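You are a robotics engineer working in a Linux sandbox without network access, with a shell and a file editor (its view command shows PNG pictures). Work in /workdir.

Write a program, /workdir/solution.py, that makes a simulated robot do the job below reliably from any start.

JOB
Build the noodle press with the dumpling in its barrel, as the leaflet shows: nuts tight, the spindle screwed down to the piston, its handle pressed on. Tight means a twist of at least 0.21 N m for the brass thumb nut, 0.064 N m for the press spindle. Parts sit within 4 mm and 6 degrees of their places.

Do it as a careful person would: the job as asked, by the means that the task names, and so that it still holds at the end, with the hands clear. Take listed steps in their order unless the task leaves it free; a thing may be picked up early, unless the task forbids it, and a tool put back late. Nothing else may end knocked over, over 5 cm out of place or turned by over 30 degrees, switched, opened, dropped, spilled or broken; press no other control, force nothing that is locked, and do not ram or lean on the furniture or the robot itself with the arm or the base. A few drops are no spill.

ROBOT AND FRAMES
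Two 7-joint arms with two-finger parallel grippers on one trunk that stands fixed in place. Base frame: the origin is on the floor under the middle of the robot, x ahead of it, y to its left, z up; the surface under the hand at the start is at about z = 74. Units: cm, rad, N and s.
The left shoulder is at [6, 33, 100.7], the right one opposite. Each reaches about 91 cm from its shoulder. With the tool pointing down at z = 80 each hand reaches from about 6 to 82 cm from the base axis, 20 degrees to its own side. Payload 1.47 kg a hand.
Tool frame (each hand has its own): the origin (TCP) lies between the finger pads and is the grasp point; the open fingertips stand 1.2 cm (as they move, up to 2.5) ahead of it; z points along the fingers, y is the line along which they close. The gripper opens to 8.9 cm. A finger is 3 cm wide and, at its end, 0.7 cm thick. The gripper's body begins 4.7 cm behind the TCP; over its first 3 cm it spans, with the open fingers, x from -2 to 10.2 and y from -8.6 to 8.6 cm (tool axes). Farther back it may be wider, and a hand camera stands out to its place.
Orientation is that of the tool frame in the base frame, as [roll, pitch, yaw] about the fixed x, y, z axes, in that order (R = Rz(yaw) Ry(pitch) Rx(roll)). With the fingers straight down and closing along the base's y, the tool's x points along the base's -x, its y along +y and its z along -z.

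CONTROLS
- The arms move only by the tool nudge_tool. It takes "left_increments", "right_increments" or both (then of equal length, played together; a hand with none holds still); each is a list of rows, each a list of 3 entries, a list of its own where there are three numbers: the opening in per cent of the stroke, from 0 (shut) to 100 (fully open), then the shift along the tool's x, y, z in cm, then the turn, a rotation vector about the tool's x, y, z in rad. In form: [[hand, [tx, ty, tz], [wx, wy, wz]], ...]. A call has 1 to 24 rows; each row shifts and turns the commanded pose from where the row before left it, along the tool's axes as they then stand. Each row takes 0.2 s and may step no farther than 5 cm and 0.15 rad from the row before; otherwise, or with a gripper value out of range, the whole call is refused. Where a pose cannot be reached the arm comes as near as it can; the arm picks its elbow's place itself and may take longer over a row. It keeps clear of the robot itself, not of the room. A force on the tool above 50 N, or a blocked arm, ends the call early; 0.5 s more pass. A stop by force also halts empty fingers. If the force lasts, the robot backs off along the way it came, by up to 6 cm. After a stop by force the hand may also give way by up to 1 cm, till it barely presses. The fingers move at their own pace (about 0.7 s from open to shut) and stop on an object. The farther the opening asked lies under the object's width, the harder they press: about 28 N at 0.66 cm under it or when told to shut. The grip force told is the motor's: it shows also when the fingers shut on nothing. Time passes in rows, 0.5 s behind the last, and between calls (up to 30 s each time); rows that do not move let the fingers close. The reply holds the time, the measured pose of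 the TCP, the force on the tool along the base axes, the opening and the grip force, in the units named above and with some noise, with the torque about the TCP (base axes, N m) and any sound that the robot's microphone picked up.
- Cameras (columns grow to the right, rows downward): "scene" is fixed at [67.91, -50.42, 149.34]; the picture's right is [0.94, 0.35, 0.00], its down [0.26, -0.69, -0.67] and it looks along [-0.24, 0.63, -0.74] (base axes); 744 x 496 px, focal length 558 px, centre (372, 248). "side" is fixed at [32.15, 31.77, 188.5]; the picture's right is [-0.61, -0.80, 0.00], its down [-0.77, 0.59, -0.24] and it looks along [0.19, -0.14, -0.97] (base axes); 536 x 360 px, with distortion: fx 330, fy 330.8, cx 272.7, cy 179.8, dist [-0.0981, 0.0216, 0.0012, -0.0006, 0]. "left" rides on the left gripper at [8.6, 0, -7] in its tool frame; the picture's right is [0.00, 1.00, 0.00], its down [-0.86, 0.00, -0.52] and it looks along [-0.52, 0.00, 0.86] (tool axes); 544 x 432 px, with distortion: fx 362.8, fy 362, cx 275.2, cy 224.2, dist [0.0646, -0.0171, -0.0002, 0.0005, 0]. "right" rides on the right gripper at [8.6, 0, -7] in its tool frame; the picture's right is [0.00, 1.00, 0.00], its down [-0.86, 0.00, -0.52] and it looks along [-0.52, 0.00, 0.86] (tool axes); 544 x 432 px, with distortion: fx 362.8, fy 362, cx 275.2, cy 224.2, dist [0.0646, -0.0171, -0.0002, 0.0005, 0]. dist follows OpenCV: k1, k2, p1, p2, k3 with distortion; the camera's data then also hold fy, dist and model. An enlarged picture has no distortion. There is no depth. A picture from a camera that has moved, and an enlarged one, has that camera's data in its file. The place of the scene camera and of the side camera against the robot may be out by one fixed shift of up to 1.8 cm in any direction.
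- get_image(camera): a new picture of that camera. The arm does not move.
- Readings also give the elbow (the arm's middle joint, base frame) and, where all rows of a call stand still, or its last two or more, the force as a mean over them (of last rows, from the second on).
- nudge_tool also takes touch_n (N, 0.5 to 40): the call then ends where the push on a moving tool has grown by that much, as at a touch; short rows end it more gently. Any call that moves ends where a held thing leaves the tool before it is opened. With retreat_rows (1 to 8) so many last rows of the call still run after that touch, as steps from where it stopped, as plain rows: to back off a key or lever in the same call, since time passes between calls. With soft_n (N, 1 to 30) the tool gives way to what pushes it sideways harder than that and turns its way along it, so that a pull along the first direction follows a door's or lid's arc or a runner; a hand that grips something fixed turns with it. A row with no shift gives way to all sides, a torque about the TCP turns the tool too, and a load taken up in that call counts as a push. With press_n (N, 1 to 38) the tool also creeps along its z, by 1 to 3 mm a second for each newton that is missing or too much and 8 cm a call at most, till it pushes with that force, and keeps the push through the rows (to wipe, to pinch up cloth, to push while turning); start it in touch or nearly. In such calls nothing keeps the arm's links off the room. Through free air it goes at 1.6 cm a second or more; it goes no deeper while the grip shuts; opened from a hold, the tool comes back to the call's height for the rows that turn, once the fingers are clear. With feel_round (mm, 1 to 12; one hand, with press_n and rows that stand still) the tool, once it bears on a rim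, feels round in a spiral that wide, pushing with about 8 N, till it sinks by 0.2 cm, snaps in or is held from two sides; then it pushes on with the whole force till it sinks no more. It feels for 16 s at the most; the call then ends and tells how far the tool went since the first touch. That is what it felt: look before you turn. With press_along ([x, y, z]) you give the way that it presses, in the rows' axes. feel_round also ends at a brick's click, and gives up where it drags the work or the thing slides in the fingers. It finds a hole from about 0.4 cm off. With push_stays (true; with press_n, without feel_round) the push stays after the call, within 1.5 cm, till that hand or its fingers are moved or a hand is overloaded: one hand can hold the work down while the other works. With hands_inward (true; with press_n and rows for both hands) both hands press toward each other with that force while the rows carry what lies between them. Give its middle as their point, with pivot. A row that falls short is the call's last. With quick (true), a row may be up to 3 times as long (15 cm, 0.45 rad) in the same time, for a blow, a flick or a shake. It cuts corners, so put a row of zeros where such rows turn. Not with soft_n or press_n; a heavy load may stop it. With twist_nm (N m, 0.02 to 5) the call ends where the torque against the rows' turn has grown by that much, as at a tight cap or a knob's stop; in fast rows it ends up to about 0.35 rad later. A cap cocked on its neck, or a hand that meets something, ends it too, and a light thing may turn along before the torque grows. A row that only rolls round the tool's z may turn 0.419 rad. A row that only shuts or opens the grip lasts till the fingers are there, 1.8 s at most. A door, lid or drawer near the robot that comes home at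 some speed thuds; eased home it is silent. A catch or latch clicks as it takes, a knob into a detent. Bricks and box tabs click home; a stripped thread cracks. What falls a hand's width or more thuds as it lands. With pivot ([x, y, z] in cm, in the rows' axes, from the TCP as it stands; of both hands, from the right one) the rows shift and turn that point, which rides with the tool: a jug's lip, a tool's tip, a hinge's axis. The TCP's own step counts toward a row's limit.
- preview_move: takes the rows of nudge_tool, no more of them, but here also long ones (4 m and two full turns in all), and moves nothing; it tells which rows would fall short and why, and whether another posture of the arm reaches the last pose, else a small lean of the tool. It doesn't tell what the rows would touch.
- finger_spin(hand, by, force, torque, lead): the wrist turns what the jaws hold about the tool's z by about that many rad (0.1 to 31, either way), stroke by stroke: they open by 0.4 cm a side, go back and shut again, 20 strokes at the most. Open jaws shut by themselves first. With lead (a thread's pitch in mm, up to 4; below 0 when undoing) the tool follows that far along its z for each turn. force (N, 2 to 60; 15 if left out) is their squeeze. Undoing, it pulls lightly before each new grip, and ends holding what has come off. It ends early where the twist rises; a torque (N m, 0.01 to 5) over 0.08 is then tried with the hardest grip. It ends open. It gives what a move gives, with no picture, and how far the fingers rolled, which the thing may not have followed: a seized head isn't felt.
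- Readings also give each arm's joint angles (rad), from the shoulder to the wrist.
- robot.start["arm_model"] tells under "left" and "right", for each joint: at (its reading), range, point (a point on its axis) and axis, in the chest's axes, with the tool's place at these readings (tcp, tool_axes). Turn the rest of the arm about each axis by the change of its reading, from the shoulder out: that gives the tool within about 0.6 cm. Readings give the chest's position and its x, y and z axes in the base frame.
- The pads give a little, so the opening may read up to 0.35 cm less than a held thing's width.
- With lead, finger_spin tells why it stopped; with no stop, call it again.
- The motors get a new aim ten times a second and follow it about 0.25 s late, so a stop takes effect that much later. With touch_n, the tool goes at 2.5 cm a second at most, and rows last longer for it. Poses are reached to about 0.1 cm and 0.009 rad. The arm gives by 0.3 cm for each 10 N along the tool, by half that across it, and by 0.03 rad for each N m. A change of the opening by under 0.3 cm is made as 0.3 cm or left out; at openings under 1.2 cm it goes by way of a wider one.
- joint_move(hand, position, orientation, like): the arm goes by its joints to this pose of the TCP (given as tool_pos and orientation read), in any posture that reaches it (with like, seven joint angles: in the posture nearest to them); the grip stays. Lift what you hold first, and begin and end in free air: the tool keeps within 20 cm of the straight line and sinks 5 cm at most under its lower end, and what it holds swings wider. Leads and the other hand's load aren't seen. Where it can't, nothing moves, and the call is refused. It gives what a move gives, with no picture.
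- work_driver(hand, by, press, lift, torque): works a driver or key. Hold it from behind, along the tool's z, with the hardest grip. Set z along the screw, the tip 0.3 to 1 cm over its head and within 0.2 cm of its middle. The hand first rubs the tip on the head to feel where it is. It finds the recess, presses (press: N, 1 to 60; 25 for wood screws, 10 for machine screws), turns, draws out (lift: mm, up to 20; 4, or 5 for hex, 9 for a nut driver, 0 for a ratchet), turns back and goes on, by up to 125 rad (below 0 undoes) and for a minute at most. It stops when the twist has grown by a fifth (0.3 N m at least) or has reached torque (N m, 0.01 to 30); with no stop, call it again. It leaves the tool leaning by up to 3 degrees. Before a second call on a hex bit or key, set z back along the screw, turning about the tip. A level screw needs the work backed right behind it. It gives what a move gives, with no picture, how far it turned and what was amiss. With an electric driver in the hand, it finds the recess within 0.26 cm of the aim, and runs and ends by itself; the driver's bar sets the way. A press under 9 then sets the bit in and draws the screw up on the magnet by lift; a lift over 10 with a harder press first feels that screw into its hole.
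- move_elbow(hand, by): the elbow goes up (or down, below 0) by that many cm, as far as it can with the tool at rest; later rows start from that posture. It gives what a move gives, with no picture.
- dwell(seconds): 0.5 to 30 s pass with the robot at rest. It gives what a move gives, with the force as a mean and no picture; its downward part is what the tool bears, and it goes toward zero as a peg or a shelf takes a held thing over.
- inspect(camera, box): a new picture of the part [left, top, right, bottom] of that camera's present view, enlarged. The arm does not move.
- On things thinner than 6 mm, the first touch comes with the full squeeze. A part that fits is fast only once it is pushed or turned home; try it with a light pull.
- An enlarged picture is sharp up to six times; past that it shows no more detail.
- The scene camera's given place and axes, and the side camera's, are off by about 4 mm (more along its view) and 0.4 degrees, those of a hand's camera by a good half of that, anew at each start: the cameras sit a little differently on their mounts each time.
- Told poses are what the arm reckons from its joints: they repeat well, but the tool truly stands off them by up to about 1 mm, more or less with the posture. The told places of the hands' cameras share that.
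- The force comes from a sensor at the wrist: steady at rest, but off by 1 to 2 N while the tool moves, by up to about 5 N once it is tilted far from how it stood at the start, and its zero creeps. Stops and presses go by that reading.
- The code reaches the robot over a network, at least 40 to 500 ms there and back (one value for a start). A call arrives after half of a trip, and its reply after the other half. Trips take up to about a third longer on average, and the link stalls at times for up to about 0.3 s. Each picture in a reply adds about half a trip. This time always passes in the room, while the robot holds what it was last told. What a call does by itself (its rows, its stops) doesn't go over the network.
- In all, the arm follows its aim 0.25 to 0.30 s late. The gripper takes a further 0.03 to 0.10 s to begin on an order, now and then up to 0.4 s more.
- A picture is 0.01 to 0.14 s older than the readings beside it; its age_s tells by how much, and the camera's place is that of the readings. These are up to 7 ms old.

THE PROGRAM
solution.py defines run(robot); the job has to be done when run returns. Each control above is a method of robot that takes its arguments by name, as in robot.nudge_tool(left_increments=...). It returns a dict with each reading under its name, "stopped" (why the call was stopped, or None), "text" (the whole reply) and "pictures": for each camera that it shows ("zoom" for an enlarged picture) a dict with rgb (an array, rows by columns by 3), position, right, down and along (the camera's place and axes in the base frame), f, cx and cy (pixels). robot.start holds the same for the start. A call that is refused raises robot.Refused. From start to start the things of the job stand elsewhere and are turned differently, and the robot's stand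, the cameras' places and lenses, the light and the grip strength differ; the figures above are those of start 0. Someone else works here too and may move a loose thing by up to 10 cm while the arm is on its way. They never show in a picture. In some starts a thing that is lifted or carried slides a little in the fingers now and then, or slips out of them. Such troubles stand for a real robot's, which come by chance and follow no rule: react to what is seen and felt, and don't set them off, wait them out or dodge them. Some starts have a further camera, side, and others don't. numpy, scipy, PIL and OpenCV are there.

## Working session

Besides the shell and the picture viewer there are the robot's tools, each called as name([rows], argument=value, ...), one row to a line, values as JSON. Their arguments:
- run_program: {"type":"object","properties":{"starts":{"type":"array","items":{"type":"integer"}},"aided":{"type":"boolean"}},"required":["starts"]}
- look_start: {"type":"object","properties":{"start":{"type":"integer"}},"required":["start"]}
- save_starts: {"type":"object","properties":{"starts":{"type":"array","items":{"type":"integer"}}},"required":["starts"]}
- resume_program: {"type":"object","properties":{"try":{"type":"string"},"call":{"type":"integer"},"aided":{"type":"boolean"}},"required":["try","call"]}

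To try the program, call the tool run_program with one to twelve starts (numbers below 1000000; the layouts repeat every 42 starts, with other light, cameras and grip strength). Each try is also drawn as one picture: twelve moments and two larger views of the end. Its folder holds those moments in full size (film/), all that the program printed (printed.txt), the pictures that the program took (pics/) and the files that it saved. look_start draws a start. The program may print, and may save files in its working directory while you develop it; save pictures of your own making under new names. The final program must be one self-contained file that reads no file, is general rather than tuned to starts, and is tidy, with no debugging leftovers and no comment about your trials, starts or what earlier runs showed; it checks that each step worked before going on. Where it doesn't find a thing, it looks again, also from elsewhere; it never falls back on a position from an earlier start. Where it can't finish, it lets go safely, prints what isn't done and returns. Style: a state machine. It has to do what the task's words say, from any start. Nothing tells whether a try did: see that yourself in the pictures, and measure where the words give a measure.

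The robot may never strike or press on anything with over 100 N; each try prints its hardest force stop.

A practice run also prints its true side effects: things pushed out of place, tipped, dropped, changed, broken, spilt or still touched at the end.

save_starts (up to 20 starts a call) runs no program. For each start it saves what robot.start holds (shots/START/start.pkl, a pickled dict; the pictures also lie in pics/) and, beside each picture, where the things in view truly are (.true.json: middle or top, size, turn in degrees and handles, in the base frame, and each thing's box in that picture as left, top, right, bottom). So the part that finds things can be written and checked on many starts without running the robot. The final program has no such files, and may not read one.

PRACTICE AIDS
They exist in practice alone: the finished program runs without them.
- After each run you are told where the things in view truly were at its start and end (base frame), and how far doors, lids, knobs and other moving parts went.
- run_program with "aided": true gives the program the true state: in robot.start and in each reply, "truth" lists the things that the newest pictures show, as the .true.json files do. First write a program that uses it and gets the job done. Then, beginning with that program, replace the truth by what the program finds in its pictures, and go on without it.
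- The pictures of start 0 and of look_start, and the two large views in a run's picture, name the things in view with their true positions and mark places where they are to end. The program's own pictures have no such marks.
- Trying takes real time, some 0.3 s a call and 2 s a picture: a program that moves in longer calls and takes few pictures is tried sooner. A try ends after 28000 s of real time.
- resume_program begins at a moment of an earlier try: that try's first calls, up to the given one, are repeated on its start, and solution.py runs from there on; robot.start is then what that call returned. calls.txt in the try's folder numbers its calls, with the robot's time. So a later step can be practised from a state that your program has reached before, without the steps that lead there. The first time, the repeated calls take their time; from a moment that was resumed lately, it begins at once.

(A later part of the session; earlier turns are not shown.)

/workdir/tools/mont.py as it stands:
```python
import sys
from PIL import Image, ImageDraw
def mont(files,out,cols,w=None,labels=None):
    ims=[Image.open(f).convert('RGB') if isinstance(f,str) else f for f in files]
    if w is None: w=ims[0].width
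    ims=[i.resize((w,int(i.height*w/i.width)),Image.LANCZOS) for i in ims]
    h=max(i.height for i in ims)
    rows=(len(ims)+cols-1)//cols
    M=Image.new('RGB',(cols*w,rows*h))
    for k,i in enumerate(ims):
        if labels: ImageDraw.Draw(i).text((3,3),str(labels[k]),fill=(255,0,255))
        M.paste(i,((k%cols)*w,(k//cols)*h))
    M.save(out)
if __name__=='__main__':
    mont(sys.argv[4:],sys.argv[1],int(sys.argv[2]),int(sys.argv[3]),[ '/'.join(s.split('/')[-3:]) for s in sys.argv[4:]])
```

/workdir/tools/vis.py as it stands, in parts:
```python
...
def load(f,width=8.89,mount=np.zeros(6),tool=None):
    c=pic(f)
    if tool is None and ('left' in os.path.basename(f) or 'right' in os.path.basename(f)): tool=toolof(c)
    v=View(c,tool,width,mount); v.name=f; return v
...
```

```bash
cd /workdir; cat src/c_vision.py; cat dev/z_debug.py; cat tools/lg.sh
```

```text
# ------------------------------------------------------------------------------ vision

CAMERA = np.array([8.6, 0.0, -7.0])      # a hand camera's place in the tool frame
SIGHT = np.array([-0.516, 0.0, 0.856])   # and the way it looks
FAINT, CLEAR = 0.27, 0.45                # the least likeness of a part that is there, and of one in plain view


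def fingertip(width):
    """How far the fingertips stand ahead of the TCP at an opening."""
    return math.sqrt(5.5 ** 2 - (width / 2 - 0.9) ** 2) - 3.0


def hand_boxes(width):
    """The hand as boxes in the tool frame, [lowest corner, highest corner]; fingers first."""
    end, half = fingertip(width), width / 2
    knuckle = min(half + 5.3, 0.27 * width + 6.2)
    finger = [[(-1.5, half, end - 1), (1.5, half + 0.7, end)],
              [(-1.5, half, end - 4.2), (1.5, half + 1.5, end - 1)],
              [(-1.2, half + 0.3, end - 6), (1.2, half + 2.8, end - 3.0)],
              [(-0.7, half + 1, end - 10), (0.7, knuckle, end - 5.5)]]
    mirrored = [[(lo[0], -hi[1], lo[2]), (hi[0], -lo[1], hi[2])] for lo, hi in finger]
    return np.array(finger + mirrored + [
        [(-2.6, -5.1, -8), (2.6, 5.1, -4.7)], [(-3.6, -5.1, -16), (3.6, 5.1, -8)],
        [(-5.5, -1.6, -12), (-3.2, 1.6, -8.4)], [(-5, -5, -30), (5, 5, -16)],
        [(3.6, -0.5, -13), (7.1, 0.5, -10)], [(7.1, -0.5, -12), (8.5, 0.5, -9)],
        [(7.6, -1.2, -10), (11, 1.2, -6.7)]], float)


class View:
    """A picture without distortion, its camera's pose, and the hand that carries the camera."""

    def __init__(self, picture, tool, width, mount):
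        self.f, self.centre = picture["f"], np.array([picture["cx"], picture["cy"]])
        rgb = np.ascontiguousarray(picture["rgb"], np.uint8)
        if "dist" in picture:
            def matrix(fy):
                return np.array([[self.f, 0, picture["cx"] - 0.5], [0, fy, picture["cy"] - 0.5], [0, 0, 1]])
            maps = cv2.initUndistortRectifyMap(matrix(picture.get("fy", self.f)), np.array(picture["dist"], float),
                                               None, matrix(self.f), rgb.shape[1::-1], cv2.CV_32FC1)
            rgb = cv2.remap(rgb, *maps, cv2.INTER_LINEAR, borderMode=cv2.BORDER_REPLICATE)
        self.rgb = cv2.GaussianBlur(rgb.astype(np.float32), (0, 0), 0.8)
        self.tone = np.sqrt(self.rgb + 4)
        self.size = np.array(rgb.shape[1::-1])
        axes = np.array([picture[key] for key in ("right", "down", "along")], float).T
        self.told = Pose(picture["position"], Rotation.from_matrix(axes).as_matrix())
        self.tool, self.width, self.fields = tool, width, {}
        self.remount(mount)

    def remount(self, mount):
        """Corrects the camera's pose by a shift and a turn in the tool frame."""
        R, self.mount = self.tool.R, mount.copy()
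        self.camera = Pose(self.told.p + R @ mount[:3], rot(R @ mount[3:]) @ self.told.R)

    def at(self, tool):
        """The same camera with the hand elsewhere, to tell what it would show."""
        view = copy.copy(self)
        view.tool, view.camera = tool, tool @ self.tool.inverse() @ self.camera
        return view

    def project(self, points):
        """Pixel coordinates and depths of points."""
        local = self.camera.local(points)
        depth = np.maximum(local[..., 2], 0.1)
        return local[..., :2] * (self.f / depth[..., None]) + self.centre - 0.5, depth

    def normals(self, points, tangents):
        """Unit normals, in the picture, of edges through points."""
        normals = np.cross(self.camera.local(points), tangents @ self.camera.R)[..., :2]
        return normals / (norm(normals, axis=-1, keepdims=True) + 1e-9)

    def shows(self, points):
        """Which points lie in the picture and not behind the fingers."""
        pixels, depth = self.project(points)
        shown = ((pixels > 9) & (pixels < self.size - 10)).all(-1) & (depth > 1)
        rays = self.tool.local(points) - CAMERA + 1e-9
        for box in hand_boxes(self.width)[:8]:
            low, high = (box[0] - CAMERA) / rays, (box[1] - CAMERA) / rays
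            enter, leave = np.minimum(low, high).max(-1), np.maximum(low, high).min(-1)
            shown &= (enter > leave) | (enter > 0.98)
        return shown

    @staticmethod
    def sample(image, pixels):
        found = cv2.remap(image, pixels.reshape(-1, pixels.shape[-2], 2).astype(np.float32), None, cv2.INTER_LINEAR)
        return found.reshape(*pixels.shape[:-1], -1)

    def colours(self, points):
        return self.sample(self.rgb, self.project(points)[0])

    def field(self, blur):
        """The edges' direction at each pixel, as a doubled angle's cosine and sine; zero where none."""
        blur = round(2 ** (round(2 * math.log2(max(blur, 0.7))) / 2), 1)
        if blur not in self.fields:
            tone = cv2.GaussianBlur(self.tone, (0, 0), max(0.3 * blur, 0.3))
            dx, dy = cv2.Sobel(tone, -1, 1, 0, scale=0.125), cv2.Sobel(tone, -1, 0, 1, scale=0.125)
            xx, yy, xy = ((a * b).sum(-1) for a, b in ((dx, dx), (dy, dy), (dx, dy)))
            tensor = cv2.GaussianBlur(np.dstack([xx - yy, 2 * xy, xx + yy]), (0, 0), blur)
            floor = 2 * np.median(tensor[::4, ::4, 2]) + 0.02 / blur
            self.fields[blur] = tensor[..., :2] / (tensor[..., 2:] + floor)
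        return self.fields[blur]

    def agreement(self, pixels, normals, blur):
        """How well the picture's edges run as expected at the pixels: 1 fully, 0 by chance."""
        found = self.sample(self.field(blur), pixels)
        x, y = normals[..., 0], normals[..., 1]
        return found[..., 0] * (x * x - y * y) + found[..., 1] * 2 * x * y

    def nearest_edges(self, pixels, normals, reach):
        """Distances in pixels along the normals to the likeliest edge, and weights for them."""
        steps = np.linspace(-1, 1, 33) * reach[:, None]
        line = pixels[:, None] + steps[..., None] * normals[:, None]
        aside = normals[:, None, ::-1] * [1, -1]
        ahead, behind = (sum(self.sample(self.rgb, line + shift * aside + side * normals[:, None])
                             for shift in (-1.5, 0, 1.5)) / 3 for side in (1, -1))
        strength = norm(ahead - behind, axis=-1) / (2 * np.sqrt(ahead.mean((1, 2)) + 4)[:, None])
        peak = np.zeros(strength.shape, bool)
        peak[:, 1:-1] = (strength[:, 1:-1] > strength[:, :-2]) & (strength[:, 1:-1] >= strength[:, 2:])
        trust = strength ** 2 / (strength ** 2 + 0.25)
        likely = peak * trust * strength ** 0.3 * np.exp(-2 * np.linspace(-1, 1, 33) ** 2)
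        best, rows = np.clip(likely.argmax(1), 1, 31), np.arange(len(pixels))
        before, at, after = (strength[rows, best + k] for k in (-1, 0, 1))
        fine = np.clip((before - after) / (2 * (before - 2 * at + after) - 1e-9), -0.5, 0.5)
        return steps[rows, best] + fine * reach / 16, (peak * trust)[rows, best]


def outline(bodies, view, others=()):
    """The bodies' edges that nothing known hides in a view: points and tangents."""
    found, eye = [], view.camera.p
    for body in bodies:
        points, tangents = body.shape.edges(body.pose.local(eye))
        points, tangents = body.pose(points), tangents @ body.pose.R.T
        shown = visible(points, view, {*bodies, *others} - {body})
        found.append((points[shown], tangents[shown]))
    return tuple(np.concatenate(each) for each in zip(*found))


def visible(points, view, bodies):
    """Which points a view shows past some bodies."""
    shown = view.shows(points)
    for body in bodies:
        if shown.any():
            shown[shown] = ~screens(body, points[shown], view.camera.p)
    return shown


def screens(body, points, eye):
    """Which points a body hides from eye."""
    points, eye = body.pose.local(points), body.pose.local(eye)
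    rays = eye - points + 1e-9
    low, high = (body.shape.skin.min(0) - points) / rays, (body.shape.skin.max(0) - points) / rays
    enter = np.maximum(np.minimum(low, high).max(1), 0.1 / norm(rays, axis=1))
    leave = np.minimum(np.maximum(low, high).min(1), 1)
    near, hidden = enter < leave, np.zeros(len(points), bool)
    if near.any():
        along = np.linspace(enter[near], leave[near], 20).T
        hidden[near] = body.shape.distance(points[near, None] + along[..., None] * rays[near, None]).min(1) < 0
    return hidden


def balance(normals):
    """Weights that let edges of all directions count alike, so that mere stripes score nothing."""
    sector = (np.arctan2(normals[:, 1], normals[:, 0]) * 4 / math.pi).round().astype(int) % 4
    weights = 1 / (np.bincount(sector)[sector] + 4)
    return weights / weights.sum()


def likeness(views, bodies, others=()):
    """How well the views' edges agree with the bodies', up to 1; None where too little shows."""
    scores = []
    for view in views:
        points, tangents = outline(bodies, view, others)
        if len(points) >= 16:
            (pixels, depth), normals = view.project(points), view.normals(points, tangents)
            scores.append(view.agreement(pixels, normals, 0.05 * view.f / depth.mean()) @ balance(normals))
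    return float(np.mean(scores)) if scores else None


class Group:
    """Bodies that move as one, by about `play` along and about the axes of `frame`."""

    def __init__(self, bodies, play, frame=None):
        self.bodies, self.play = bodies, np.array(play, float)
        self.frame = frame or upright(bodies[0].pose.p)
        self.motion = Pose()

    def move(self, amount):
        motion = self.frame @ Pose(amount[:3], rot(amount[3:])) @ self.frame.inverse()
        for body in self.bodies:
            body.pose = motion @ self.motion.inverse() @ body.pose
        self.motion = motion

    def pulls(self, view, points, tangents, reach):
        """How each edge point's error depends on the group's and the camera's motion; errors; weights."""
        points, tangents = self.motion(points), tangents @ self.motion.R.T
        (pixels, depth), normals = view.project(points), view.normals(points, tangents)
        errors, weights = view.nearest_edges(pixels, normals, np.maximum(reach * view.f / depth, 3))
        across = np.c_[normals, -((pixels - view.centre) * normals).sum(1) / view.f] @ view.camera.R.T
        own = np.c_[across @ self.frame.R, np.cross(points - self.motion(self.frame.p), across) @ self.frame.R]
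        mount = -np.c_[across @ view.tool.R, np.cross(points - view.camera.p, across) @ view.tool.R]
        return own, mount, errors * depth / view.f, weights / (0.02 + 0.003 * depth) ** 2


def fit(views, groups, reach, others=(), mount_play=np.zeros(6)):
    """Moves the groups onto the edges within reach in the views.

    With mount_play the camera's pose on the hand is fitted as well, and returned.
    """
    play = np.concatenate([group.play for group in groups] + [mount_play])
    free, x = play > 0, np.r_[np.zeros(6 * len(groups)), views[0].mount if views else np.zeros(6)]
    others = [*others, *(body for group in groups for body in group.bodies)]
    for turn in range(7):
        if turn in (0, 3):
            edges = []
            for (k, group), view in itertools.product(enumerate(groups), views):
                points, tangents = outline(group.bodies, view, others)
                if len(points):
                    edges.append((k, view, group.motion.local(points), tangents @ group.motion.R))
        if not edges:
            break
        found = []
        for k, view, points, tangents in edges:
            own, mount, errors, weights = groups[k].pulls(view, points, tangents, reach)
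            rows = np.zeros((len(own), len(play)))
            rows[:, 6 * k:6 * k + 6], rows[:, -6:] = own, mount
            found.append((rows[:, free], errors, weights))
        rows, errors, weights = (np.concatenate(each) for each in zip(*found))
        step, prior = np.zeros(free.sum()), play[free] ** -2
        for scale in np.array([1, 0.5, 0.3, 0.25]) * reach:
            weight = weights / (1 + ((errors - rows @ step) / scale) ** 2) ** 2
            step = np.linalg.solve(rows.T * weight @ rows + np.diag(prior),
                                   rows.T @ (weight * errors) - prior * x[free])
        x[free] += step
        for k, group in enumerate(groups):
            group.move(x[6 * k:6 * k + 6])
        if mount_play.any():
            for view in views:
                view.remount(x[-6:])
        reach = max(0.6 * reach, 0.12)
    return x[-6:]


def sample_edges(points, tangents, weights, count):
    """So many of some edge points and their tangents, drawn by weight."""
    few = np.searchsorted(np.cumsum(weights), (np.arange(count) + 0.5) / count)
    return points[few], tangents[few]


def best_move(views, bodies, moves, step, others):
    """That one of some moves, about step apart, after which bodies agree best with the views."""
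    turns, shifts = np.array([move.R.T for move in moves]), np.array([move.p for move in moves])
    scores = np.zeros(len(moves))
    for view in views:
        points, tangents = outline(bodies, view, others)
        if len(points):
            points, tangents = sample_edges(points, tangents, balance(view.normals(points, tangents)), 160)
            placed = points @ turns + shifts[:, None]
            pixels, depth = view.project(placed)
            normals = view.normals(placed, tangents @ turns)
            scores += view.agreement(pixels, normals, 0.4 * step * view.f / depth.mean()).mean(1)
    return moves[scores.argmax()]


def track(views, bodies, frame, play, moves, step, doubt, others):
    """Fits bodies where they are believed to be, or after one of some moves if that is better by doubt.

    Returns their likeness; where they do not show that is zero, and they stay as they were.
    """
    start, best = [body.pose for body in bodies], (FAINT, None)
    for move, handicap in ((Pose(), 0), (best_move(views, bodies, moves, step, others), doubt)):
        for body, pose in zip(bodies, start):
            body.pose = move @ pose
        for reach in (2 * step, 0.25):
            fit(views, [Group(bodies, play, move @ frame)], reach, others)
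        score = (likeness(views, bodies, others) or 0) - handicap
        if score > best[0]:
            best = (score, [body.pose for body in bodies])
    for body, pose in zip(bodies, best[1] or start):
        body.pose = pose
    return best[0] if best[1] else 0.0


def follow_sliding(views, bodies, step, count, others):
    """Tracks bodies that may have slid on their support, by up to count steps each way."""
    frame, shape = upright(bodies[0].pose.p), bodies[0].shape
    shifts, turn = np.arange(-count, count + 1) * step, step / LEG_CIRCLE * bool(shape.period)
    moves = [frame @ upright([x, y, 0], yaw) @ frame.inverse()
             for x, y, yaw in itertools.product(shifts, shifts, np.unique(np.arange(-3, 4) * turn))]
    return track(views, bodies, frame, [2 * step, 2 * step, 0, 0, 0, turn / 3], moves, step, 0.02, others)


def grid(centre, span, step, z):
    """Level points within span of centre, as rows by columns."""
    xs, ys = (middle + np.arange(-half, half + step / 2, step) for middle, half in zip(centre, span))
    return np.stack(np.broadcast_arrays(xs[:, None], ys, z), -1)


def grid_scores(views, kind, rest, places, yaws, step):
    """For each place and yaw, how well a part that rests there in pose `rest` agrees with the views."""
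    shape, total, count = SHAPES[kind], np.zeros((len(places), len(yaws))), np.zeros(len(places))
    for view in views:
        rays = view.camera.p - places
        slants = np.round(np.arctan2(norm(rays[:, :2], axis=1), rays[:, 2]) / 0.25) * 0.25
        slants *= len(yaws) == 1
        shown = view.shows(places + rest(shape.middle)[2] * UP)
        for slant in np.unique(slants[shown]):
            some = np.flatnonzero(shown & (slants == slant))
            points, tangents = shape.edges(rest.local(35 * np.array([math.sin(slant), 0, math.cos(slant)])))
            points, tangents = rest(points), tangents @ rest.R.T
            points, tangents = sample_edges(points, tangents, balance(tangents @ rot([0, slant, 0])), 40)
            blur = 0.5 * step * view.f / norm(rays[some], axis=1).mean()
            for k, yaw in enumerate(yaws):
                turns = np.arctan2(rays[some, 1], rays[some, 0]) if len(yaws) == 1 else np.array([yaw])
                turns = rot(turns[:, None] * UP).transpose(0, 2, 1)
                placed = places[some, None] + points @ turns
                normals = view.normals(placed, tangents @ turns)
                total[some, k] += view.agreement(view.project(placed)[0], normals, blur).mean(1)
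            count[some] += 1
    return total / (count[:, None] + 0.3)


def is_pale(views, body, brightness):
    """Whether the top of a body shows whitish, and at least that bright."""
    spots = body.middle + [polar(1.2, angle, 1.2) for angle in range(6)]
    red, _, blue = np.median([view.colours(spots) for view in views] or np.zeros((1, 1, 3)), (0, 1))
    return red > brightness and 0.6 * red < blue < 1.25 * red


def socket_yaw(views, foot):
    """The yaw at which the foot's sockets lie on dark spots."""
    yaws = np.arange(-THIRD / 2, THIRD / 2, 0.01)
    probes = np.array([polar(radius, k * math.pi / 3, 3.2) for radius in (0.25, 1.05) for k in range(6)])
    spots = foot.pose.p + [[polar(LEG_CIRCLE, yaw + k * THIRD) + probes for k in range(3)] for yaw in yaws]
    scores = np.zeros(len(yaws))
    for view in views:
        tone = np.log(view.colours(spots).sum(-1) + 15)
        contrast = np.median(tone[..., 6:], -1) - tone[..., :6].mean(-1)
        scores += (np.clip(contrast, -0.3, 1) * view.shows(spots).all(-1)).sum(1)
    return yaws[scores.argmax()]


def search(views, kind, rest, centre, span, floor, most, others):
    """The likeliest places of a part within span of centre, as (likeness, body).

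    The part rests in pose `rest` on floor(places), which is not a number where it cannot be.
    """
    shape = SHAPES[kind]
    period = shape.period if abs(rest.R[2, 2]) > 0.99 else 2 * math.pi
    size = norm(rest(shape.skin)[:, :2], axis=1).max()
    step = min(max(0.4, size / 8), 1.0)
    places, found = grid(centre, span, step, 0).reshape(-1, 3), []
    places[:, 2] = floor(places)
    places = places[~np.isnan(places[:, 2])]
    yaws = np.arange(0, period, step / size) if period else [0.0]
    scores = grid_scores(views, kind, rest, places, yaws, step)
    while len(found) < most and scores.max(initial=0) > 0.08:
        at, turn = np.unravel_index(scores.argmax(), scores.shape)
        scores[norm(places - places[at], axis=1) < 1.5] = 0
        near = grid(places[at], (step, step), step / 3, places[at, 2]).reshape(-1, 3)
        turns = yaws[turn] + np.linspace(-1, 1, 7) * step / size if period else yaws
        fine = grid_scores(views, kind, rest, near, turns, step / 2)
        at, turn = np.unravel_index(fine.argmax(), fine.shape)
        body = Body(kind, upright(near[at], turns[turn]) @ rest)
        seeing = [view for view in views if view.shows(body.middle)]
        if kind == "foot":
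            fit(seeing, [Group([body], [0.5, 0.5, 0, 0, 0, 0])], 0.5, others)
            body.pose = upright(body.pose.p, socket_yaw(views, body))
        fit(seeing, [Group([body], [0.5, 0.5, 0, 0, 0, 0.1 * bool(period)])], 0.4, others)
        score = likeness(seeing, [body], others) or 0.0
        found.append((score if kind != "dumpling" or is_pale(seeing, body, 80) else 0.0, body))
    return found


class Tray:
    """The rectangle of a blue tray."""

    def __init__(self, corners):
        self.pose = upright([*corners.mean(0), 0], wrap(heading(corners[1] - corners[0]), math.pi / 2))
        self.half = np.abs(self.pose.local(np.c_[corners, np.zeros(4)])).mean(0)[:2]
        x, y = self.half - 0.45
        self.rim = self.pose(tube(0, 0, 0, corners=[(x, y), (-x, y), (-x, -y), (x, -y)]).ring(RIM, 0, 0.5)[0])

    def depth(self, points):
        """How far inside the tray points lie."""
        return (self.half - np.abs(self.pose.local(points)[..., :2])).min(-1)


def find_trays(views, centre, span):
    places = grid(centre, span, 0.3, (TRAY + RIM) / 2)
    votes = np.zeros(places.shape[:2])
    for view in views:
        red, _, blue = np.moveaxis(view.colours(places), -1, 0)
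        votes += view.shows(places) * np.where(blue > 1.25 * red + 5, 1, -1)
    mask, trays = (votes > 0).astype(np.uint8), []
    for operation, size in ((cv2.MORPH_OPEN, 3), (cv2.MORPH_CLOSE, 11), (cv2.MORPH_OPEN, 7)):
        mask = cv2.morphologyEx(mask, operation, np.ones((size, size), np.uint8))
    for contour in cv2.findContours(mask, cv2.RETR_EXTERNAL, cv2.CHAIN_APPROX_NONE)[0]:
        if cv2.contourArea(cv2.convexHull(contour)) * 0.3 ** 2 > 300:
            points = places[contour[:, 0, 1], contour[:, 0, 0], :2]
            trays.append(Tray(cv2.boxPoints(cv2.minAreaRect(points.astype(np.float32))).astype(float)))
    return trays


# ======================= development wrapper =======================
import io, pickle, base64, time, traceback, zlib
np.set_printoptions(suppress=True, precision=2, linewidth=200)
_G = globals()
class _P(pickle.Pickler):
    def persistent_id(s, o):
        if isinstance(o, type) and _G.get(o.__name__) is o and o is not Rotation: return ('c', o.__name__)
        if isinstance(o, Link): return ('l', 0)
        if isinstance(o, np.ndarray) and o.size > 200000: return ('n', 0)
        if isinstance(o, Step): return ('s', o.kind)
def _dumps(o):
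    b = io.BytesIO(); _P(b).dump(o); return b.getvalue()
def _loads(b, link):
    class U(pickle.Unpickler):
        def persistent_load(s, i): return _G[i[1]] if i[0] == 'c' else link if i[0] == 'l' else None if i[0] == 'n' else STEPS[i[1]]
    return U(io.BytesIO(b)).load()
_D = dict(n=0, job=None, state=None, snaps=[], looks=[], log=None, pics=0, truth=[])
def _log(*a):
    if _D['log'] is None: _D['log'] = open('log.txt', 'w')
    print(*a, file=_D['log'], flush=True)
_call0 = Link.call
def _call(self, control, **k):
    try: r = _call0(self, control, **k)
    finally: _D['n'] += 1
    hand = k.get('hand') or k.get('camera') or ('left' if 'left_increments' in k else 'right' if 'right_increments' in k else (_D['job'].arm.hand if _D['job'].arm else 'left'))
    opts = {a: (np.round(b, 2).tolist() if not isinstance(b, str) else b) for a, b in k.items() if 'incre' not in a and a not in ('hand', 'camera', 'press_along', 'like', 'orientation', 'position')}
    rows = k.get(hand + '_increments')
    extra = [l for l in r['text'].split('\n') if not l.startswith(('clock', 'left_', 'right_', 'chest', 'left joints', 'right joints', 'picture'))]
    if hand in ('left', 'right'):
        g = lambda n: np.array(r[f'{hand}_{n}'])
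        _log(f"   #{_D['n']} [{r['clock']:.1f}] {hand[0].upper()} {control[:5]} {len(rows) if rows else ''} {opts or ''} p{g('tool_pos')} f{g('ft_force')} t{g('ft_torque')} w{g('width')} g{g('gripper_force')} q{g('joint angles')[[2,3,6]]}", ' | '.join(extra)[:200] if control != 'get_image' else '')
    if control == 'get_image': _D['pics'] += 1; _D['truth'] = r.get('truth', [])
    return r
Link.call = _call
_look0 = Arm.look
def _look(self):
    v = _look0(self); job = _D['job']
    _D['looks'].append(dict(n=_D['n'], pic=_D['pics'], hand=self.hand, state=_D['state'].name, job=zlib.compress(_dumps(job)), p=self.pose.p, R=self.pose.R, width=self.width, truth=_D['truth']))
    if job.todo and _D['state'].name != 'SURVEY':
        for t in _D['truth']:
            if t['name'].endswith(job.step.kind) and job.part and norm(np.array(t['centre']) - job.part.middle) < 6:
                _log('      TRUE', t['name'], t['centre'], t['yaw'], t['tilt'], t['foot_top_z'])
    return v
Arm.look = _look
_fit0 = fit
def fit(views, groups, reach, others=(), mount_play=np.zeros(6)):
    before = [g.bodies[0].pose for g in groups]
    x = _fit0(views, groups, reach, others, mount_play)
    if _D['state'].name not in ('SURVEY', 'SEARCH') and not _D.get('quiet'):
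        for g, b in zip(groups, before):
            o = g.bodies[0]; l = likeness(views, g.bodies, others)
            _log(f"      fit {o.kind}{'+' if len(g.bodies) > 1 else ''} d{o.pose.p - b.p} r{rotvec(o.pose.R @ b.R.T) * 57.3} -> {o.pose.p} top {o.top} yaw {o.pose.yaw * 57.3:.1f} like {l if l is None else round(l, 2)}")
    return x
_track0 = track
def track(views, bodies, *a):
    b = bodies[0].pose; _D['quiet'] = True
    l = _track0(views, bodies, *a); _D['quiet'] = False; o = bodies[0]
    _log(f"      track {o.kind}{'+' if len(bodies) > 1 else ''} d{o.pose.p - b.p} r{rotvec(o.pose.R @ b.R.T) * 57.3} -> {o.pose.p} yaw {o.pose.yaw * 57.3:.1f} like {l:.2f}")
    if norm(o.pose.p - b.p) > 0.5: print(f"  jump {o.kind} {o.pose.p - b.p} in {_D['state'].name} (call {_D['n']})")
    return l
_enter0 = Job.enter
def _save():
    pickle.dump(dict(snaps=_D['snaps'], looks=_D['looks']), open('state.pkl', 'wb'))
def _enter(self, state):
    _D['state'] = state
    _D['snaps'].append((_D['n'], state.name, self.todo[0].kind if self.todo else '', zlib.compress(_dumps(self))))
    if STOP and state.name == STOP[0] and len(self.todo) <= STOP[1]: return State.FINISH if STOP[0] != 'FINISH' else State.END
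    p = self.plan
    _log(f"{state.name} {self.todo[0].kind if self.todo else ''} call {_D['n']} t {self.link.reply['clock']:.0f}", f"{p.arm.hand} lean {p.take.lean} facing {p.take.facing*57.3:.0f}->{p.put.facing*57.3:.0f} {'relay' if p.spot else ''}" if state.name == 'REACH' else '')
    try:
        nxt = _enter0(self, state)
    except Trouble as e:
        _log('TROUBLE', e); print(f"  (call {_D['n']}, {state.name})"); _D['troubles'] = _D.get('troubles', 0) + 1
        if _D['troubles'] > MAXTROUBLE: return State.END
        raise
    finally:
        _save()
    if state.name == 'SURVEY':
        _log('mounts', [a.mount.round(3).tolist() for a in self.arms])
        for b in self.scene.loose + self.scene.press: _log('   ', b.kind, b.pose.p, round(b.pose.yaw * 57.3, 1))
    if state.name == 'SEAT':
        _log(f'      gap {self.gap():.2f}')
        if _D['n'] - _D['snaps'][-1][0] > 5: print(f"  long seat {self.step.kind} (call {_D['n']})")
    return nxt
Job.enter = _enter
def run(robot):
    try:
        if RESUME:
            link = Link(robot); n, state, blob = RESUME
            job = _loads(zlib.decompress(base64.b64decode(blob)), link); _D['n'] = n; _D['job'] = job; _D['state'] = State[state]
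            if 'experiment' in _G: return experiment(job)
            job.run(State[state])
        else:
            _D['job'] = job = Job(robot); job.run()
        print('clock', job.link.reply['clock'], 'calls', _D['n'], 'left to do', len(job.todo))
    except Exception:
        print(traceback.format_exc()); _log(traceback.format_exc())
#!/bin/bash
# lg.sh RUN FROMCALL TOCALL
awk -v a=${2:-0} -v b=${3:-99999} '/^   #[0-9]+/{n=substr($1,2)+0} n>=a&&n<=b' /workdir/runs/$1*/log.txt | sed -e "s/; the commanded pose now lies on the row's line, as far along as the tool got//" -e 's/the force on the tool changed by as much as was asked/TOUCH/' -e 's/; the commanded pose is now the measured one//' -e 's/  */ /g' -e 's/\[ /[/g' -e 's/ \]/]/g' -e 's/(\(left\|right\) hand)//' -e "s/'//g"| grep -v "get_i"
```

```bash
cd /workdir; ls runs | tail -15; tools/lg.sh 032_start3 96 112 | cut -c1-260; ls runs/032_start3 runs/032_start3/film; cat runs/032_start3/printed.txt
```

```text
030_start31
030_start7
031_start13
032_start1
032_start10
032_start11
032_start12
032_start15
032_start2
032_start3
032_start31
032_start5
032_start6
032_start8
032_start9
 #96 [237.0] R nudge 1 p[71.77 -8.49 90.97] f[-0.1 -0.7 -0.1] t[0.03 -0.03 0.02] w0.76 g27.8 q[-0. 1.25 0.77] 
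 #97 [238.9] R nudge 5 p[71.72 -8.53 94.52] f[-0.3 -0.6 -1.6] t[0.07 -0.04 0.02] w0.76 g28.0 q[0. 1.19 0.75] 
ALIGN leg call 97 t 239 
 #98 [242.3] R nudge 11 p[57.33 18.37 100.25] f[0. -0.4 -1.4] t[0.03 0. -0.01] w0.76 g27.9 q[0.28 0.93 0.08] 
 TRUE press leg [57.6, 18.6, 93.7] -30.0 0 [83.7, 103.6]
 track leg d[-0. 0.07 -0.03] r[0.35 -0.42 0.] -> [57.52 18.71 83.75] yaw 59.8 like 0.67
 track foot+ d[0.06 0.32 -0.] r[0. 0. 0.31] -> [61.1 25.11 74.] yaw 0.2 like 0.66
 #100 [247.9] R nudge 17 {touch_n: 7} p[57.32 18.64 94.49] f[-0.1 -0.7 -1.4] t[0.08 0. 0.02] w0.76 g27.6 q[0.27 1.05 0.09] 
 TRUE press leg [57.6, 18.8, 88.0] -29.0 0 [78.0, 98.0]
 track leg d[0.02 -0.01 -0.03] r[0.29 -0.33 0.] -> [57.43 18.75 77.96] yaw 60.4 like 0.69
 track foot+ d[-0.04 -0.04 -0.] r[0. 0. -0.08] -> [61.06 25.07 74.] yaw 0.2 like 0.65
SEAT leg call 101 t 248 
 #102 [250.3] R nudge 2 {touch_n: 7} p[57.61 18.72 94.29] f[-0.1 -0.3 -1.6] t[0.02 -0.01 0.] w0.76 g28.1 q[0.27 1.04 0.09] 
 #103 [254.4] R nudge 16 {touch_n: 5} p[57.52 18.79 92.84] f[-0.1 -0.5 -1.4] t[0.07 0.05 0.02] w0.76 g28.3 q[0.27 1.07 0.09] 
 #104 [259.2] R nudge 19 {touch_n: 14} p[57.65 18.88 92.01] f[0.1 -1.1 0.] t[0.13 0.05 -0.01] w0.76 g27.8 q[0.26 1.07 0.1] stopped in row 19 : TOUCH
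 gap -0.02
RELEASE leg call 104 t 259 
 #105 [260.6] R nudge 1 p[57.56 18.83 92.01] f[0. -0.5 0.3] t[0.05 0.02 0.01] w3.0 g0.0 q[0.26 1.08 0.1] 
 #106 [263.2] R nudge 6 p[55.96 17.36 100.48] f[-0.3 -0.4 -0.5] t[0.07 -0.05 0.] w3.0 g0.1 q[0.28 1.05 0.09] 
CHECK leg call 106 t 263 
 TRUE press leg [57.7, 19.4, 85.5] -38.0 1 [75.5, 95.5]
 #108 [265.6] R nudge 5 p[57.24 20. 109.7] f[0.1 -0.2 0.] t[-0.01 0.03 0.01] w3.0 g0.0 q[0.29 1.1 0.1] 
 TRUE press leg [54.8, 17.5, 85.6] -42.0 2 [75.6, 95.6]
 track foot+ d[0. 0. 0.] r[0. 0. 0.] -> [61.06 25.07 74.] yaw 0.2 like 0.00
FIND_PRESS leg call 109 t 266 
 track foot+ d[0. 0. 0.] r[0. 0. 0.] -> [61.06 25.07 74.] yaw 0.2 like 0.00
 track foot+ d[0. 0. 0.] r[0. 0. 0.] -> [61.06 25.07 74.] yaw 0.2 like 0.00
 track foot+ d[0. 0. 0.] r[0. 0. 0.] -> [61.06 25.07 74.] yaw 0.2 like 0.00
TROUBLE the press is nowhere to be seen
RECOVER leg call 109 t 266 
CHECK leg call 109 t 266 
 TRUE press leg [53.7, 15.8, 86.5] -43.0 11 [76.5, 96.5]
 #111 [269.4] R nudge 3 p[57.22 20.11 109.62] f[-0.5 -0.3 -0.2] t[0.03 -0.05 -0.02] w3.0 g0.1 q[0.29 1.11 0.09] 
 TRUE press leg [53.7, 15.8, 86.5] -43.0 11 [76.5, 96.5]
 track foot+ d[0. 0. 0.] r[0. 0. 0.] -> [61.06 25.07 74.] yaw 0.2 like 0.00
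FIND_PRESS leg call 112 t 269 
 track foot+ d[0. 0. 0.] r[0. 0. 0.] -> [61.06 25.07 74.] yaw 0.2 like 0.00
 track foot+ d[0. 0. 0.] r[0. 0. 0.] -> [61.06 25.07 74.] yaw 0.2 like 0.00
 track foot+ d[0. 0. 0.] r[0. 0. 0.] -> [61.06 25.07 74.] yaw 0.2 like 0.00
TROUBLE the press is nowhere to be seen
RECOVER leg call 112 t 269 
CHECK leg call 112 t 269 
 #96 [209.4] R nudge 1 p[62.27 -23.64 90.73] f[0. 0.6 0.3] t[0.09 -0.04 0.] w0.75 g27.7 q[-0.01 1.71 0.43] 
 #97 [211.1] R nudge 5 p[62.2 -23.63 94.24] f[-0.1 0.4 -1.5] t[-0.05 -0.02 0.] w0.75 g27.9 q[-0.01 1.65 0.43] 
ALIGN leg call 97 t 211 
 #98 [214.2] R nudge 12 p[47.93 3.59 96.87] f[-0.4 -0.1 -1.6] t[0.01 -0.06 0.] w0.75 g27.5 q[0.3 1.67 -0.05] 
 TRUE press leg [47.9, 3.5, 90.6] -27.0 0 [80.6, 100.6]
 track leg d[-0.03 0.01 -0.] r[0.13 0.04 0.] -> [47.92 3.5 80.64] yaw 62.8 like 0.45
 track foot+ d[0. 0. -0.] r[0. 0. -0.72] -> [51.13 9.92 74.] yaw 2.2 like 0.66
 #100 [217.2] R nudge 9 {touch_n: 7} p[47.85 3.61 94.36] f[-0.4 0. -1.4] t[0. -0.06 0.01] w0.75 g28.1 q[0.3 1.72 -0.03] 
 TRUE press leg [47.8, 3.5, 88.1] -28.0 0 [78.1, 98.0]
 track leg d[0.01 0.02 -0.] r[0.06 -0.04 0.] -> [47.82 3.52 78.13] yaw 62.3 like 0.51
 track foot+ d[-0.03 0.02 -0.] r[0. 0. -0.16] -> [51.11 9.94 74.] yaw 2.0 like 0.64
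SEAT leg call 101 t 217 
 #102 [218.9] R nudge 2 {touch_n: 7} p[47.71 3.69 93.91] f[0. 0.1 -1.6] t[-0.02 0. 0.01] w0.75 g28.2 q[0.3 1.73 -0.02] 
 #103 [222.5] R nudge 15 {touch_n: 5} p[47.77 3.68 92.44] f[-0.3 0.2 -1.5] t[0. -0.09 0.] w0.75 g28.2 q[0.3 1.75 -0.02] 
 #104 [226.9] R nudge 18 {touch_n: 14} p[47.86 3.77 91.73] f[0.5 -0.3 0.] t[-0.01 -0.15 0.01] w0.75 g27.3 q[0.3 1.76 -0.02] stopped in row 18 : TOUCH
 gap -0.00
RELEASE leg call 104 t 227 
 #105 [227.9] R nudge 1 p[47.77 3.68 91.71] f[-0.2 0.1 -0.1] t[-0.01 -0.03 0.01] w2.99 g0.0 q[0.3 1.76 -0.02] 
 #106 [229.7] R nudge 6 p[47.72 3.71 100.35] f[-0.6 0. -0.2] t[-0.01 -0.09 0.01] w2.99 g0.1 q[0.31 1.58 -0.04] 
CHECK leg call 106 t 230 
 TRUE press leg [47.8, 3.6, 85.4] -28.0 0 [75.5, 95.4]
 #108 [232.1] R nudge 7 p[47.2 5. 109.74] f[-0.2 -0.1 -0.3] t[0.05 -0.06 0.] w2.99 g0.1 q[0.31 1.99 -0.05] 
 TRUE press leg [47.8, 3.6, 85.4] -28.0 0 [75.5, 95.4]
 track foot+ d[0.03 -0.02 -0.] r[0. 0. 0.57] -> [51.13 9.91 74.] yaw 2.6 like 0.61
 fit leg d[-0.06 -0.06 -0.02] r[-0.2 0.21 0.] -> [47.76 3.46 75.48] top [47.83 3.53 95.38] yaw -117.4 like 0.53
CHOOSE plate call 109 t 232 
REACH plate call 109 t 232 left lean 0 facing 330->330 
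 #110 [234.3] L nudge 1 p[44.03 58.94 109.96] f[0. 0.1 0.4] t[-0.02 0. -0.01] w3.54 g0.1 q[-0.53 1.72 0.02] 
 #111 [238.8] R nudge 19 p[43.75 -59.01 109.9] f[-0.2 -0.4 -0.1] t[0.07 -0.02 0.] w2.99 g0.0 q[-0.38 1.73 0.02] 
 #112 [241.4] L nudge 10 p[41.33 54.42 83.19] f[0. 0. 0.4] t[0. 0. -0.01] w3.54 g0.0 q[-0.55 2.44 -1.05] 
runs/032_start3:
calls.txt
film
film.png
log.txt
pics
printed.txt
solution.py
state.pkl

runs/032_start3/film:
00_0s.png
01_18s.png
02_40s.png
03_52s.png
04_96s.png
05_117s.png
06_139s.png
07_167s.png
08_199s.png
09_224s.png
10_263s.png
11_299s.png
  (call 109, FIND_PRESS)
leg: the press is nowhere to be seen
  (call 112, FIND_PRESS)
leg: the press is nowhere to be seen
  (call 115, FIND_PRESS)
leg: the press is nowhere to be seen
  (call 118, FIND_PRESS)
leg: the press is nowhere to be seen
  (call 121, FIND_PRESS)
leg: the press is nowhere to be seen
  (call 124, FIND_PRESS)
leg: the press is nowhere to be seen
  (call 127, FIND_PRESS)
leg: the press is nowhere to be seen
  (call 130, FIND_PRESS)
leg: the press is nowhere to be seen
Not done: leg, plate, cup, barrel, dumpling, piston, sleeve, sleeve, sleeve, yoke, nut, nut, nut, spindle, handle
clock 299.1 calls 131 left to do 15
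```

```bash
cd /workdir; sed -n 1,60p tools/vis.py; ls runs/032_start3/pics | head -80 | tr '\n' ' '; sed -n 100,115p runs/032_start3/calls.txt | cut -c1-200
```

```text
import sys,json,glob,os,time,importlib.util,pickle
import numpy as np,cv2
from PIL import Image
sys.path.insert(0,'/workdir/tools')
src=''.join(open(f).read() for f in sorted(glob.glob('/workdir/src/[a-y]_*.py')))
open('/tmp/sol_mod.py','w').write(src)
sys.path.insert(0,'/tmp')
from sol_mod import *
import sol_mod as S
from mont import mont
np.set_printoptions(suppress=True,precision=3,linewidth=200)
CAMR=np.array([[0,1,0],[-0.8564,0,-0.5163],[-0.5163,0,0.8564]]).T
def pic(f):
    c=json.load(open(f.replace('.png','.json'))); c['rgb']=np.array(Image.open(f).convert('RGB')); return c
def toolof(c):
    R=np.array([c['right'],c['down'],c['along']]).T@CAMR.T
    R=Rotation.from_matrix(R).as_matrix()
    return Pose(np.array(c['position'])-R@CAMERA,R)
def load(f,width=8.89,mount=np.zeros(6),tool=None):
    c=pic(f)
    if tool is None and ('left' in os.path.basename(f) or 'right' in os.path.basename(f)): tool=toolof(c)
    v=View(c,tool,width,mount); v.name=f; return v
def draw(view,bodies,others=(),k=2,crop=None,spacing=0.25,out=700):
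    im=np.clip(view.rgb,0,255).astype(np.uint8)
    P,T=outline(bodies,view,others); s=view.shows(P); uv=view.project(P)[0]
    if crop is None: lo=np.zeros(2); sz=view.size.astype(float)
    else:
        u=uv[s] if s.any() else uv
        c=(u.min(0)+u.max(0))/2; h=(u.max(0)-u.min(0)).max()/2*1.12+6; lo=c-h; sz=np.array([2*h,2*h]); k=out/(2*h)
    M=np.array([[k,0,-lo[0]*k],[0,k,-lo[1]*k]])
    im=cv2.warpAffine(im,M,(int(sz[0]*k),int(sz[1]*k)),flags=cv2.INTER_CUBIC)
    for p,ok in zip(uv,s):
        q=((p-lo)*k*16).astype(int)
        if np.abs(q).max()<1e6: cv2.circle(im,tuple(map(int,q)),20,(255,0,0) if ok else (0,255,255),-1,cv2.LINE_AA,4)
    return Image.fromarray(im)
def truth_bodies(start):
    T={}
    for f in glob.glob(f'/workdir/shots/{start%42}/pics/*.true.json'):
        for t in json.load(open(f))['things']: T[tuple(t['centre'])]=t
    return [body_of(t) for t in T.values()]
def body_of(t):
    kind=t['name'].split()[-1]; yaw=rad(t['yaw']+90); c=np.array(t['centre']); c[2]=t['foot_top_z'][0]
    if kind in('plate','yoke'): c-=polar(1.8,yaw)
    return Body(kind,upright(c,yaw))
def world(start):
    B=truth_bodies(start); get=lambda k:sorted([b for b in B if b.kind==k],key=lambda b:-b.pose.p[1])
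    n=get('nut'); l=get('leg')
    if len(n)<3: B.append(Body('nut',upright(2*n[1].pose.p-n[0].pose.p)))
    if not get('spindle'): B.append(Body('spindle',upright(l[2].pose.p+(l[2].pose.p-l[1].pose.p)*9.5/7.5)))
    B.append(Body('handle',get('cup')[0].pose@Pose([8.3,3,0])))
    return B
def survey_views(run):
    Rf=sorted(glob.glob(f'/workdir/runs/{run}/pics/*right.png')); Lf=sorted(glob.glob(f'/workdir/runs/{run}/pics/*left.png'))
    if len(Lf)>15: Lf=[Lf[0]]+Lf[2:]
    return [load(f) for f in Lf],[load(f) for f in Rf]
MP=np.array([.3,.3,.3,.006,.006,.006])
def calibrated(run):
    B=world(int(run.split('start')[1])); L,R=survey_views(run)
    B[-1]=search(L[3:5]+L[9:10],'handle',Pose(),B[-1].pose.p,(4,4),2)[0][1]
    G=lambda:[Group([b],[.1,.1,0,0,0,0.02*bool(b.shape.period)] if b.kind!='handle' else [1,1,0,0,0,.05]) for b in B]
000_left.json 000_left.png 000_right.json 000_right.png 000_scene.json 000_scene.png 000_side.json 000_side.png 008_right.json 008_right.png 012_left.json 012_left.png 015_left.json 015_left.png 019_right.json 019_right.png 023_right.json 023_right.png 026_right.json 026_right.png 031_left.json 031_left.png 035_left.json 035_left.png 038_left.json 038_left.png 042_left.json 042_left.png 045_left.json 045_left.png 051_left.json 051_left.png 054_left.json 054_left.png 061_left.json 061_left.png 064_left.json 064_left.png 068_left.json 068_left.png 070_left.json 070_left.png 076_left.json 076_left.png 079_left.json 079_left.png 086_left.json 086_left.png 088_left.json 088_left.png 092_left.json 092_left.png 094_left.json 094_left.png 100_left.json 100_left.png 103_left.json 103_left.png 110_left.json 110_left.png 112_left.json 112_left.png 117_right.json 117_right.png 119_right.json 119_right.png 125_right.json 125_right.png 127_right.json 127_right.png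 135_right.json 135_right.png 137_right.json 137_right.png 138_right.json 138_right.png 140_right.json 140_right.png 141_right.json 141_right.png 100 247.9 s nudge_tool
101 248.2 s get_image
102 250.3 s nudge_tool
103 254.4 s nudge_tool
104 259.2 s nudge_tool
105 260.6 s nudge_tool
106 263.2 s nudge_tool
107 263.6 s get_image
108 265.6 s nudge_tool
109 265.9 s get_image
110 267.7 s get_image
111 269.4 s nudge_tool
112 269.7 s get_image
113 271.3 s get_image
114 273.0 s nudge_tool
115 273.3 s get_image
```

View /workdir/runs/032_start3/film.png

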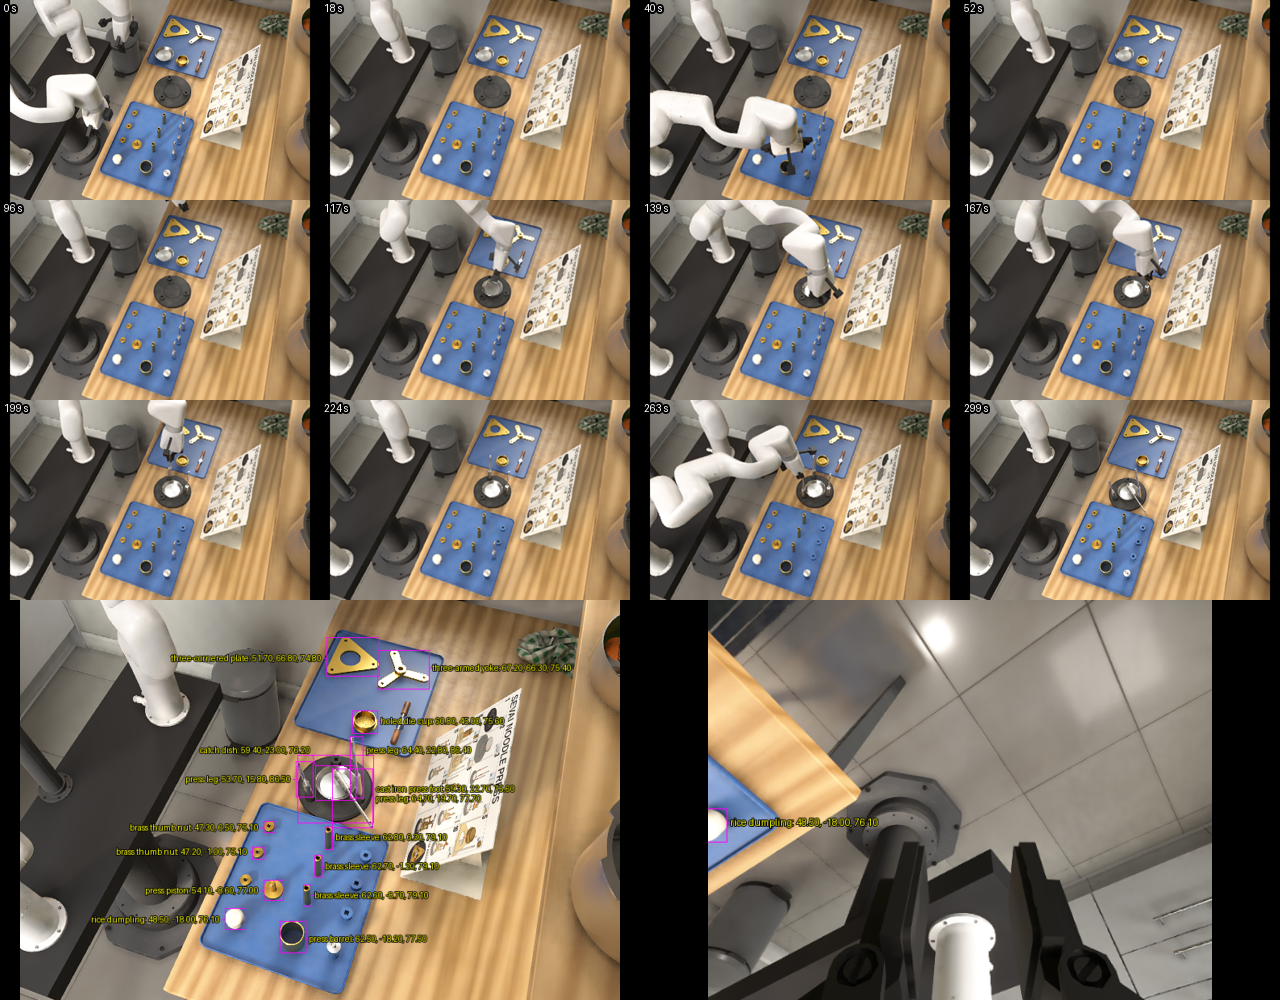

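```bash
cd /workdir; python3 - <<'E'
from PIL import Image
import json
fs=['127_right','135_right','137_right','138_right']
ims=[Image.open(f'runs/032_start3/pics/{f}.png') for f in fs]
W,H=ims[0].size
s=Image.new('RGB',(W*2,H*2))
for i,im in enumerate(ims): s.paste(im,((i%2)*W,(i//2)*H))
s.save('/tmp/o.png')
for f in fs: 
    j=json.load(open(f'runs/032_start3/pics/{f}.json')); print(f,j.get('age_s'),j['position'])
E
python3 - <<'E'
import sys; sys.path.insert(0,'/workdir/tools')
import pickle
d=pickle.load(open('/workdir/runs/032_start3/state.pkl','rb'))
for l in d['looks']:
    if 99<=l['n']<=113:
        print(l['n'],[(t['name'].split()[-1],t['centre'],t['yaw'],t['tilt']) for t in l['truth'] if t['name'].split()[-1] in('leg','foot','dish')])
E
```

```text
127_right 0.04 [61.89, 23.36, 103.56]
135_right 0.042 [60.6, 22.06, 109.46]
137_right 0.038 [60.03, 22.83, 120.13]
138_right 0.022 [60.03, 22.83, 120.11]
99 [('foot', [61.2, 25.0, 75.6], -90.0, 0), ('dish', [61.2, 25.1, 76.2], -78.0, 0), ('leg', [68.4, 25.0, 85.4], -90.0, 0), ('leg', [57.6, 31.2, 85.4], -150.0, 0), ('leg', [57.6, 18.6, 93.7], -30.0, 0)]
101 [('foot', [61.2, 25.0, 75.6], -90.0, 0), ('dish', [61.2, 25.1, 76.2], -78.0, 0), ('leg', [68.4, 25.0, 85.4], -90.0, 0), ('leg', [57.6, 31.2, 85.4], -150.0, 0), ('leg', [57.6, 18.8, 88.0], -29.0, 0)]
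107 [('foot', [62.4, 25.2, 75.6], -98.0, 0), ('dish', [62.1, 25.4, 76.3], -96.0, 0), ('leg', [69.6, 23.9, 85.5], -98.0, 2), ('leg', [59.3, 32.1, 85.8], -158.0, 3), ('leg', [57.7, 19.4, 85.5], -38.0, 1)]
109 [('foot', [59.7, 23.2, 75.7], -102.0, 0), ('dish', [59.8, 23.1, 76.5], -119.0, 2), ('leg', [66.5, 21.8, 85.6], -102.0, 1), ('leg', [57.2, 30.2, 86.2], -162.0, 1), ('leg', [54.8, 17.5, 85.6], -42.0, 2)]
110 [('foot', [59.3, 22.7, 75.6], -104.0, 0), ('dish', [59.4, 23.0, 76.2], -125.0, 0), ('leg', [64.4, 22.7, 86.4], -104.0, 16), ('leg', [64.9, 19.7, 77.7], -157.0, 82), ('leg', [53.7, 15.8, 86.5], -43.0, 11)]
112 [('foot', [59.3, 22.7, 75.6], -104.0, 0), ('dish', [59.4, 23.0, 76.2], -125.0, 0), ('leg', [64.4, 22.8, 86.4], -104.0, 16), ('leg', [64.7, 19.7, 77.7], -155.0, 83), ('leg', [53.7, 15.8, 86.5], -43.0, 11)]
113 [('foot', [59.3, 22.7, 75.6], -104.0, 0), ('dish', [59.4, 23.0, 76.2], -125.0, 0), ('leg', [64.4, 22.8, 86.4], -104.0, 16), ('leg', [64.7, 19.7, 77.7], -155.0, 83), ('leg', [53.7, 15.8, 86.5], -43.0, 11)]
```

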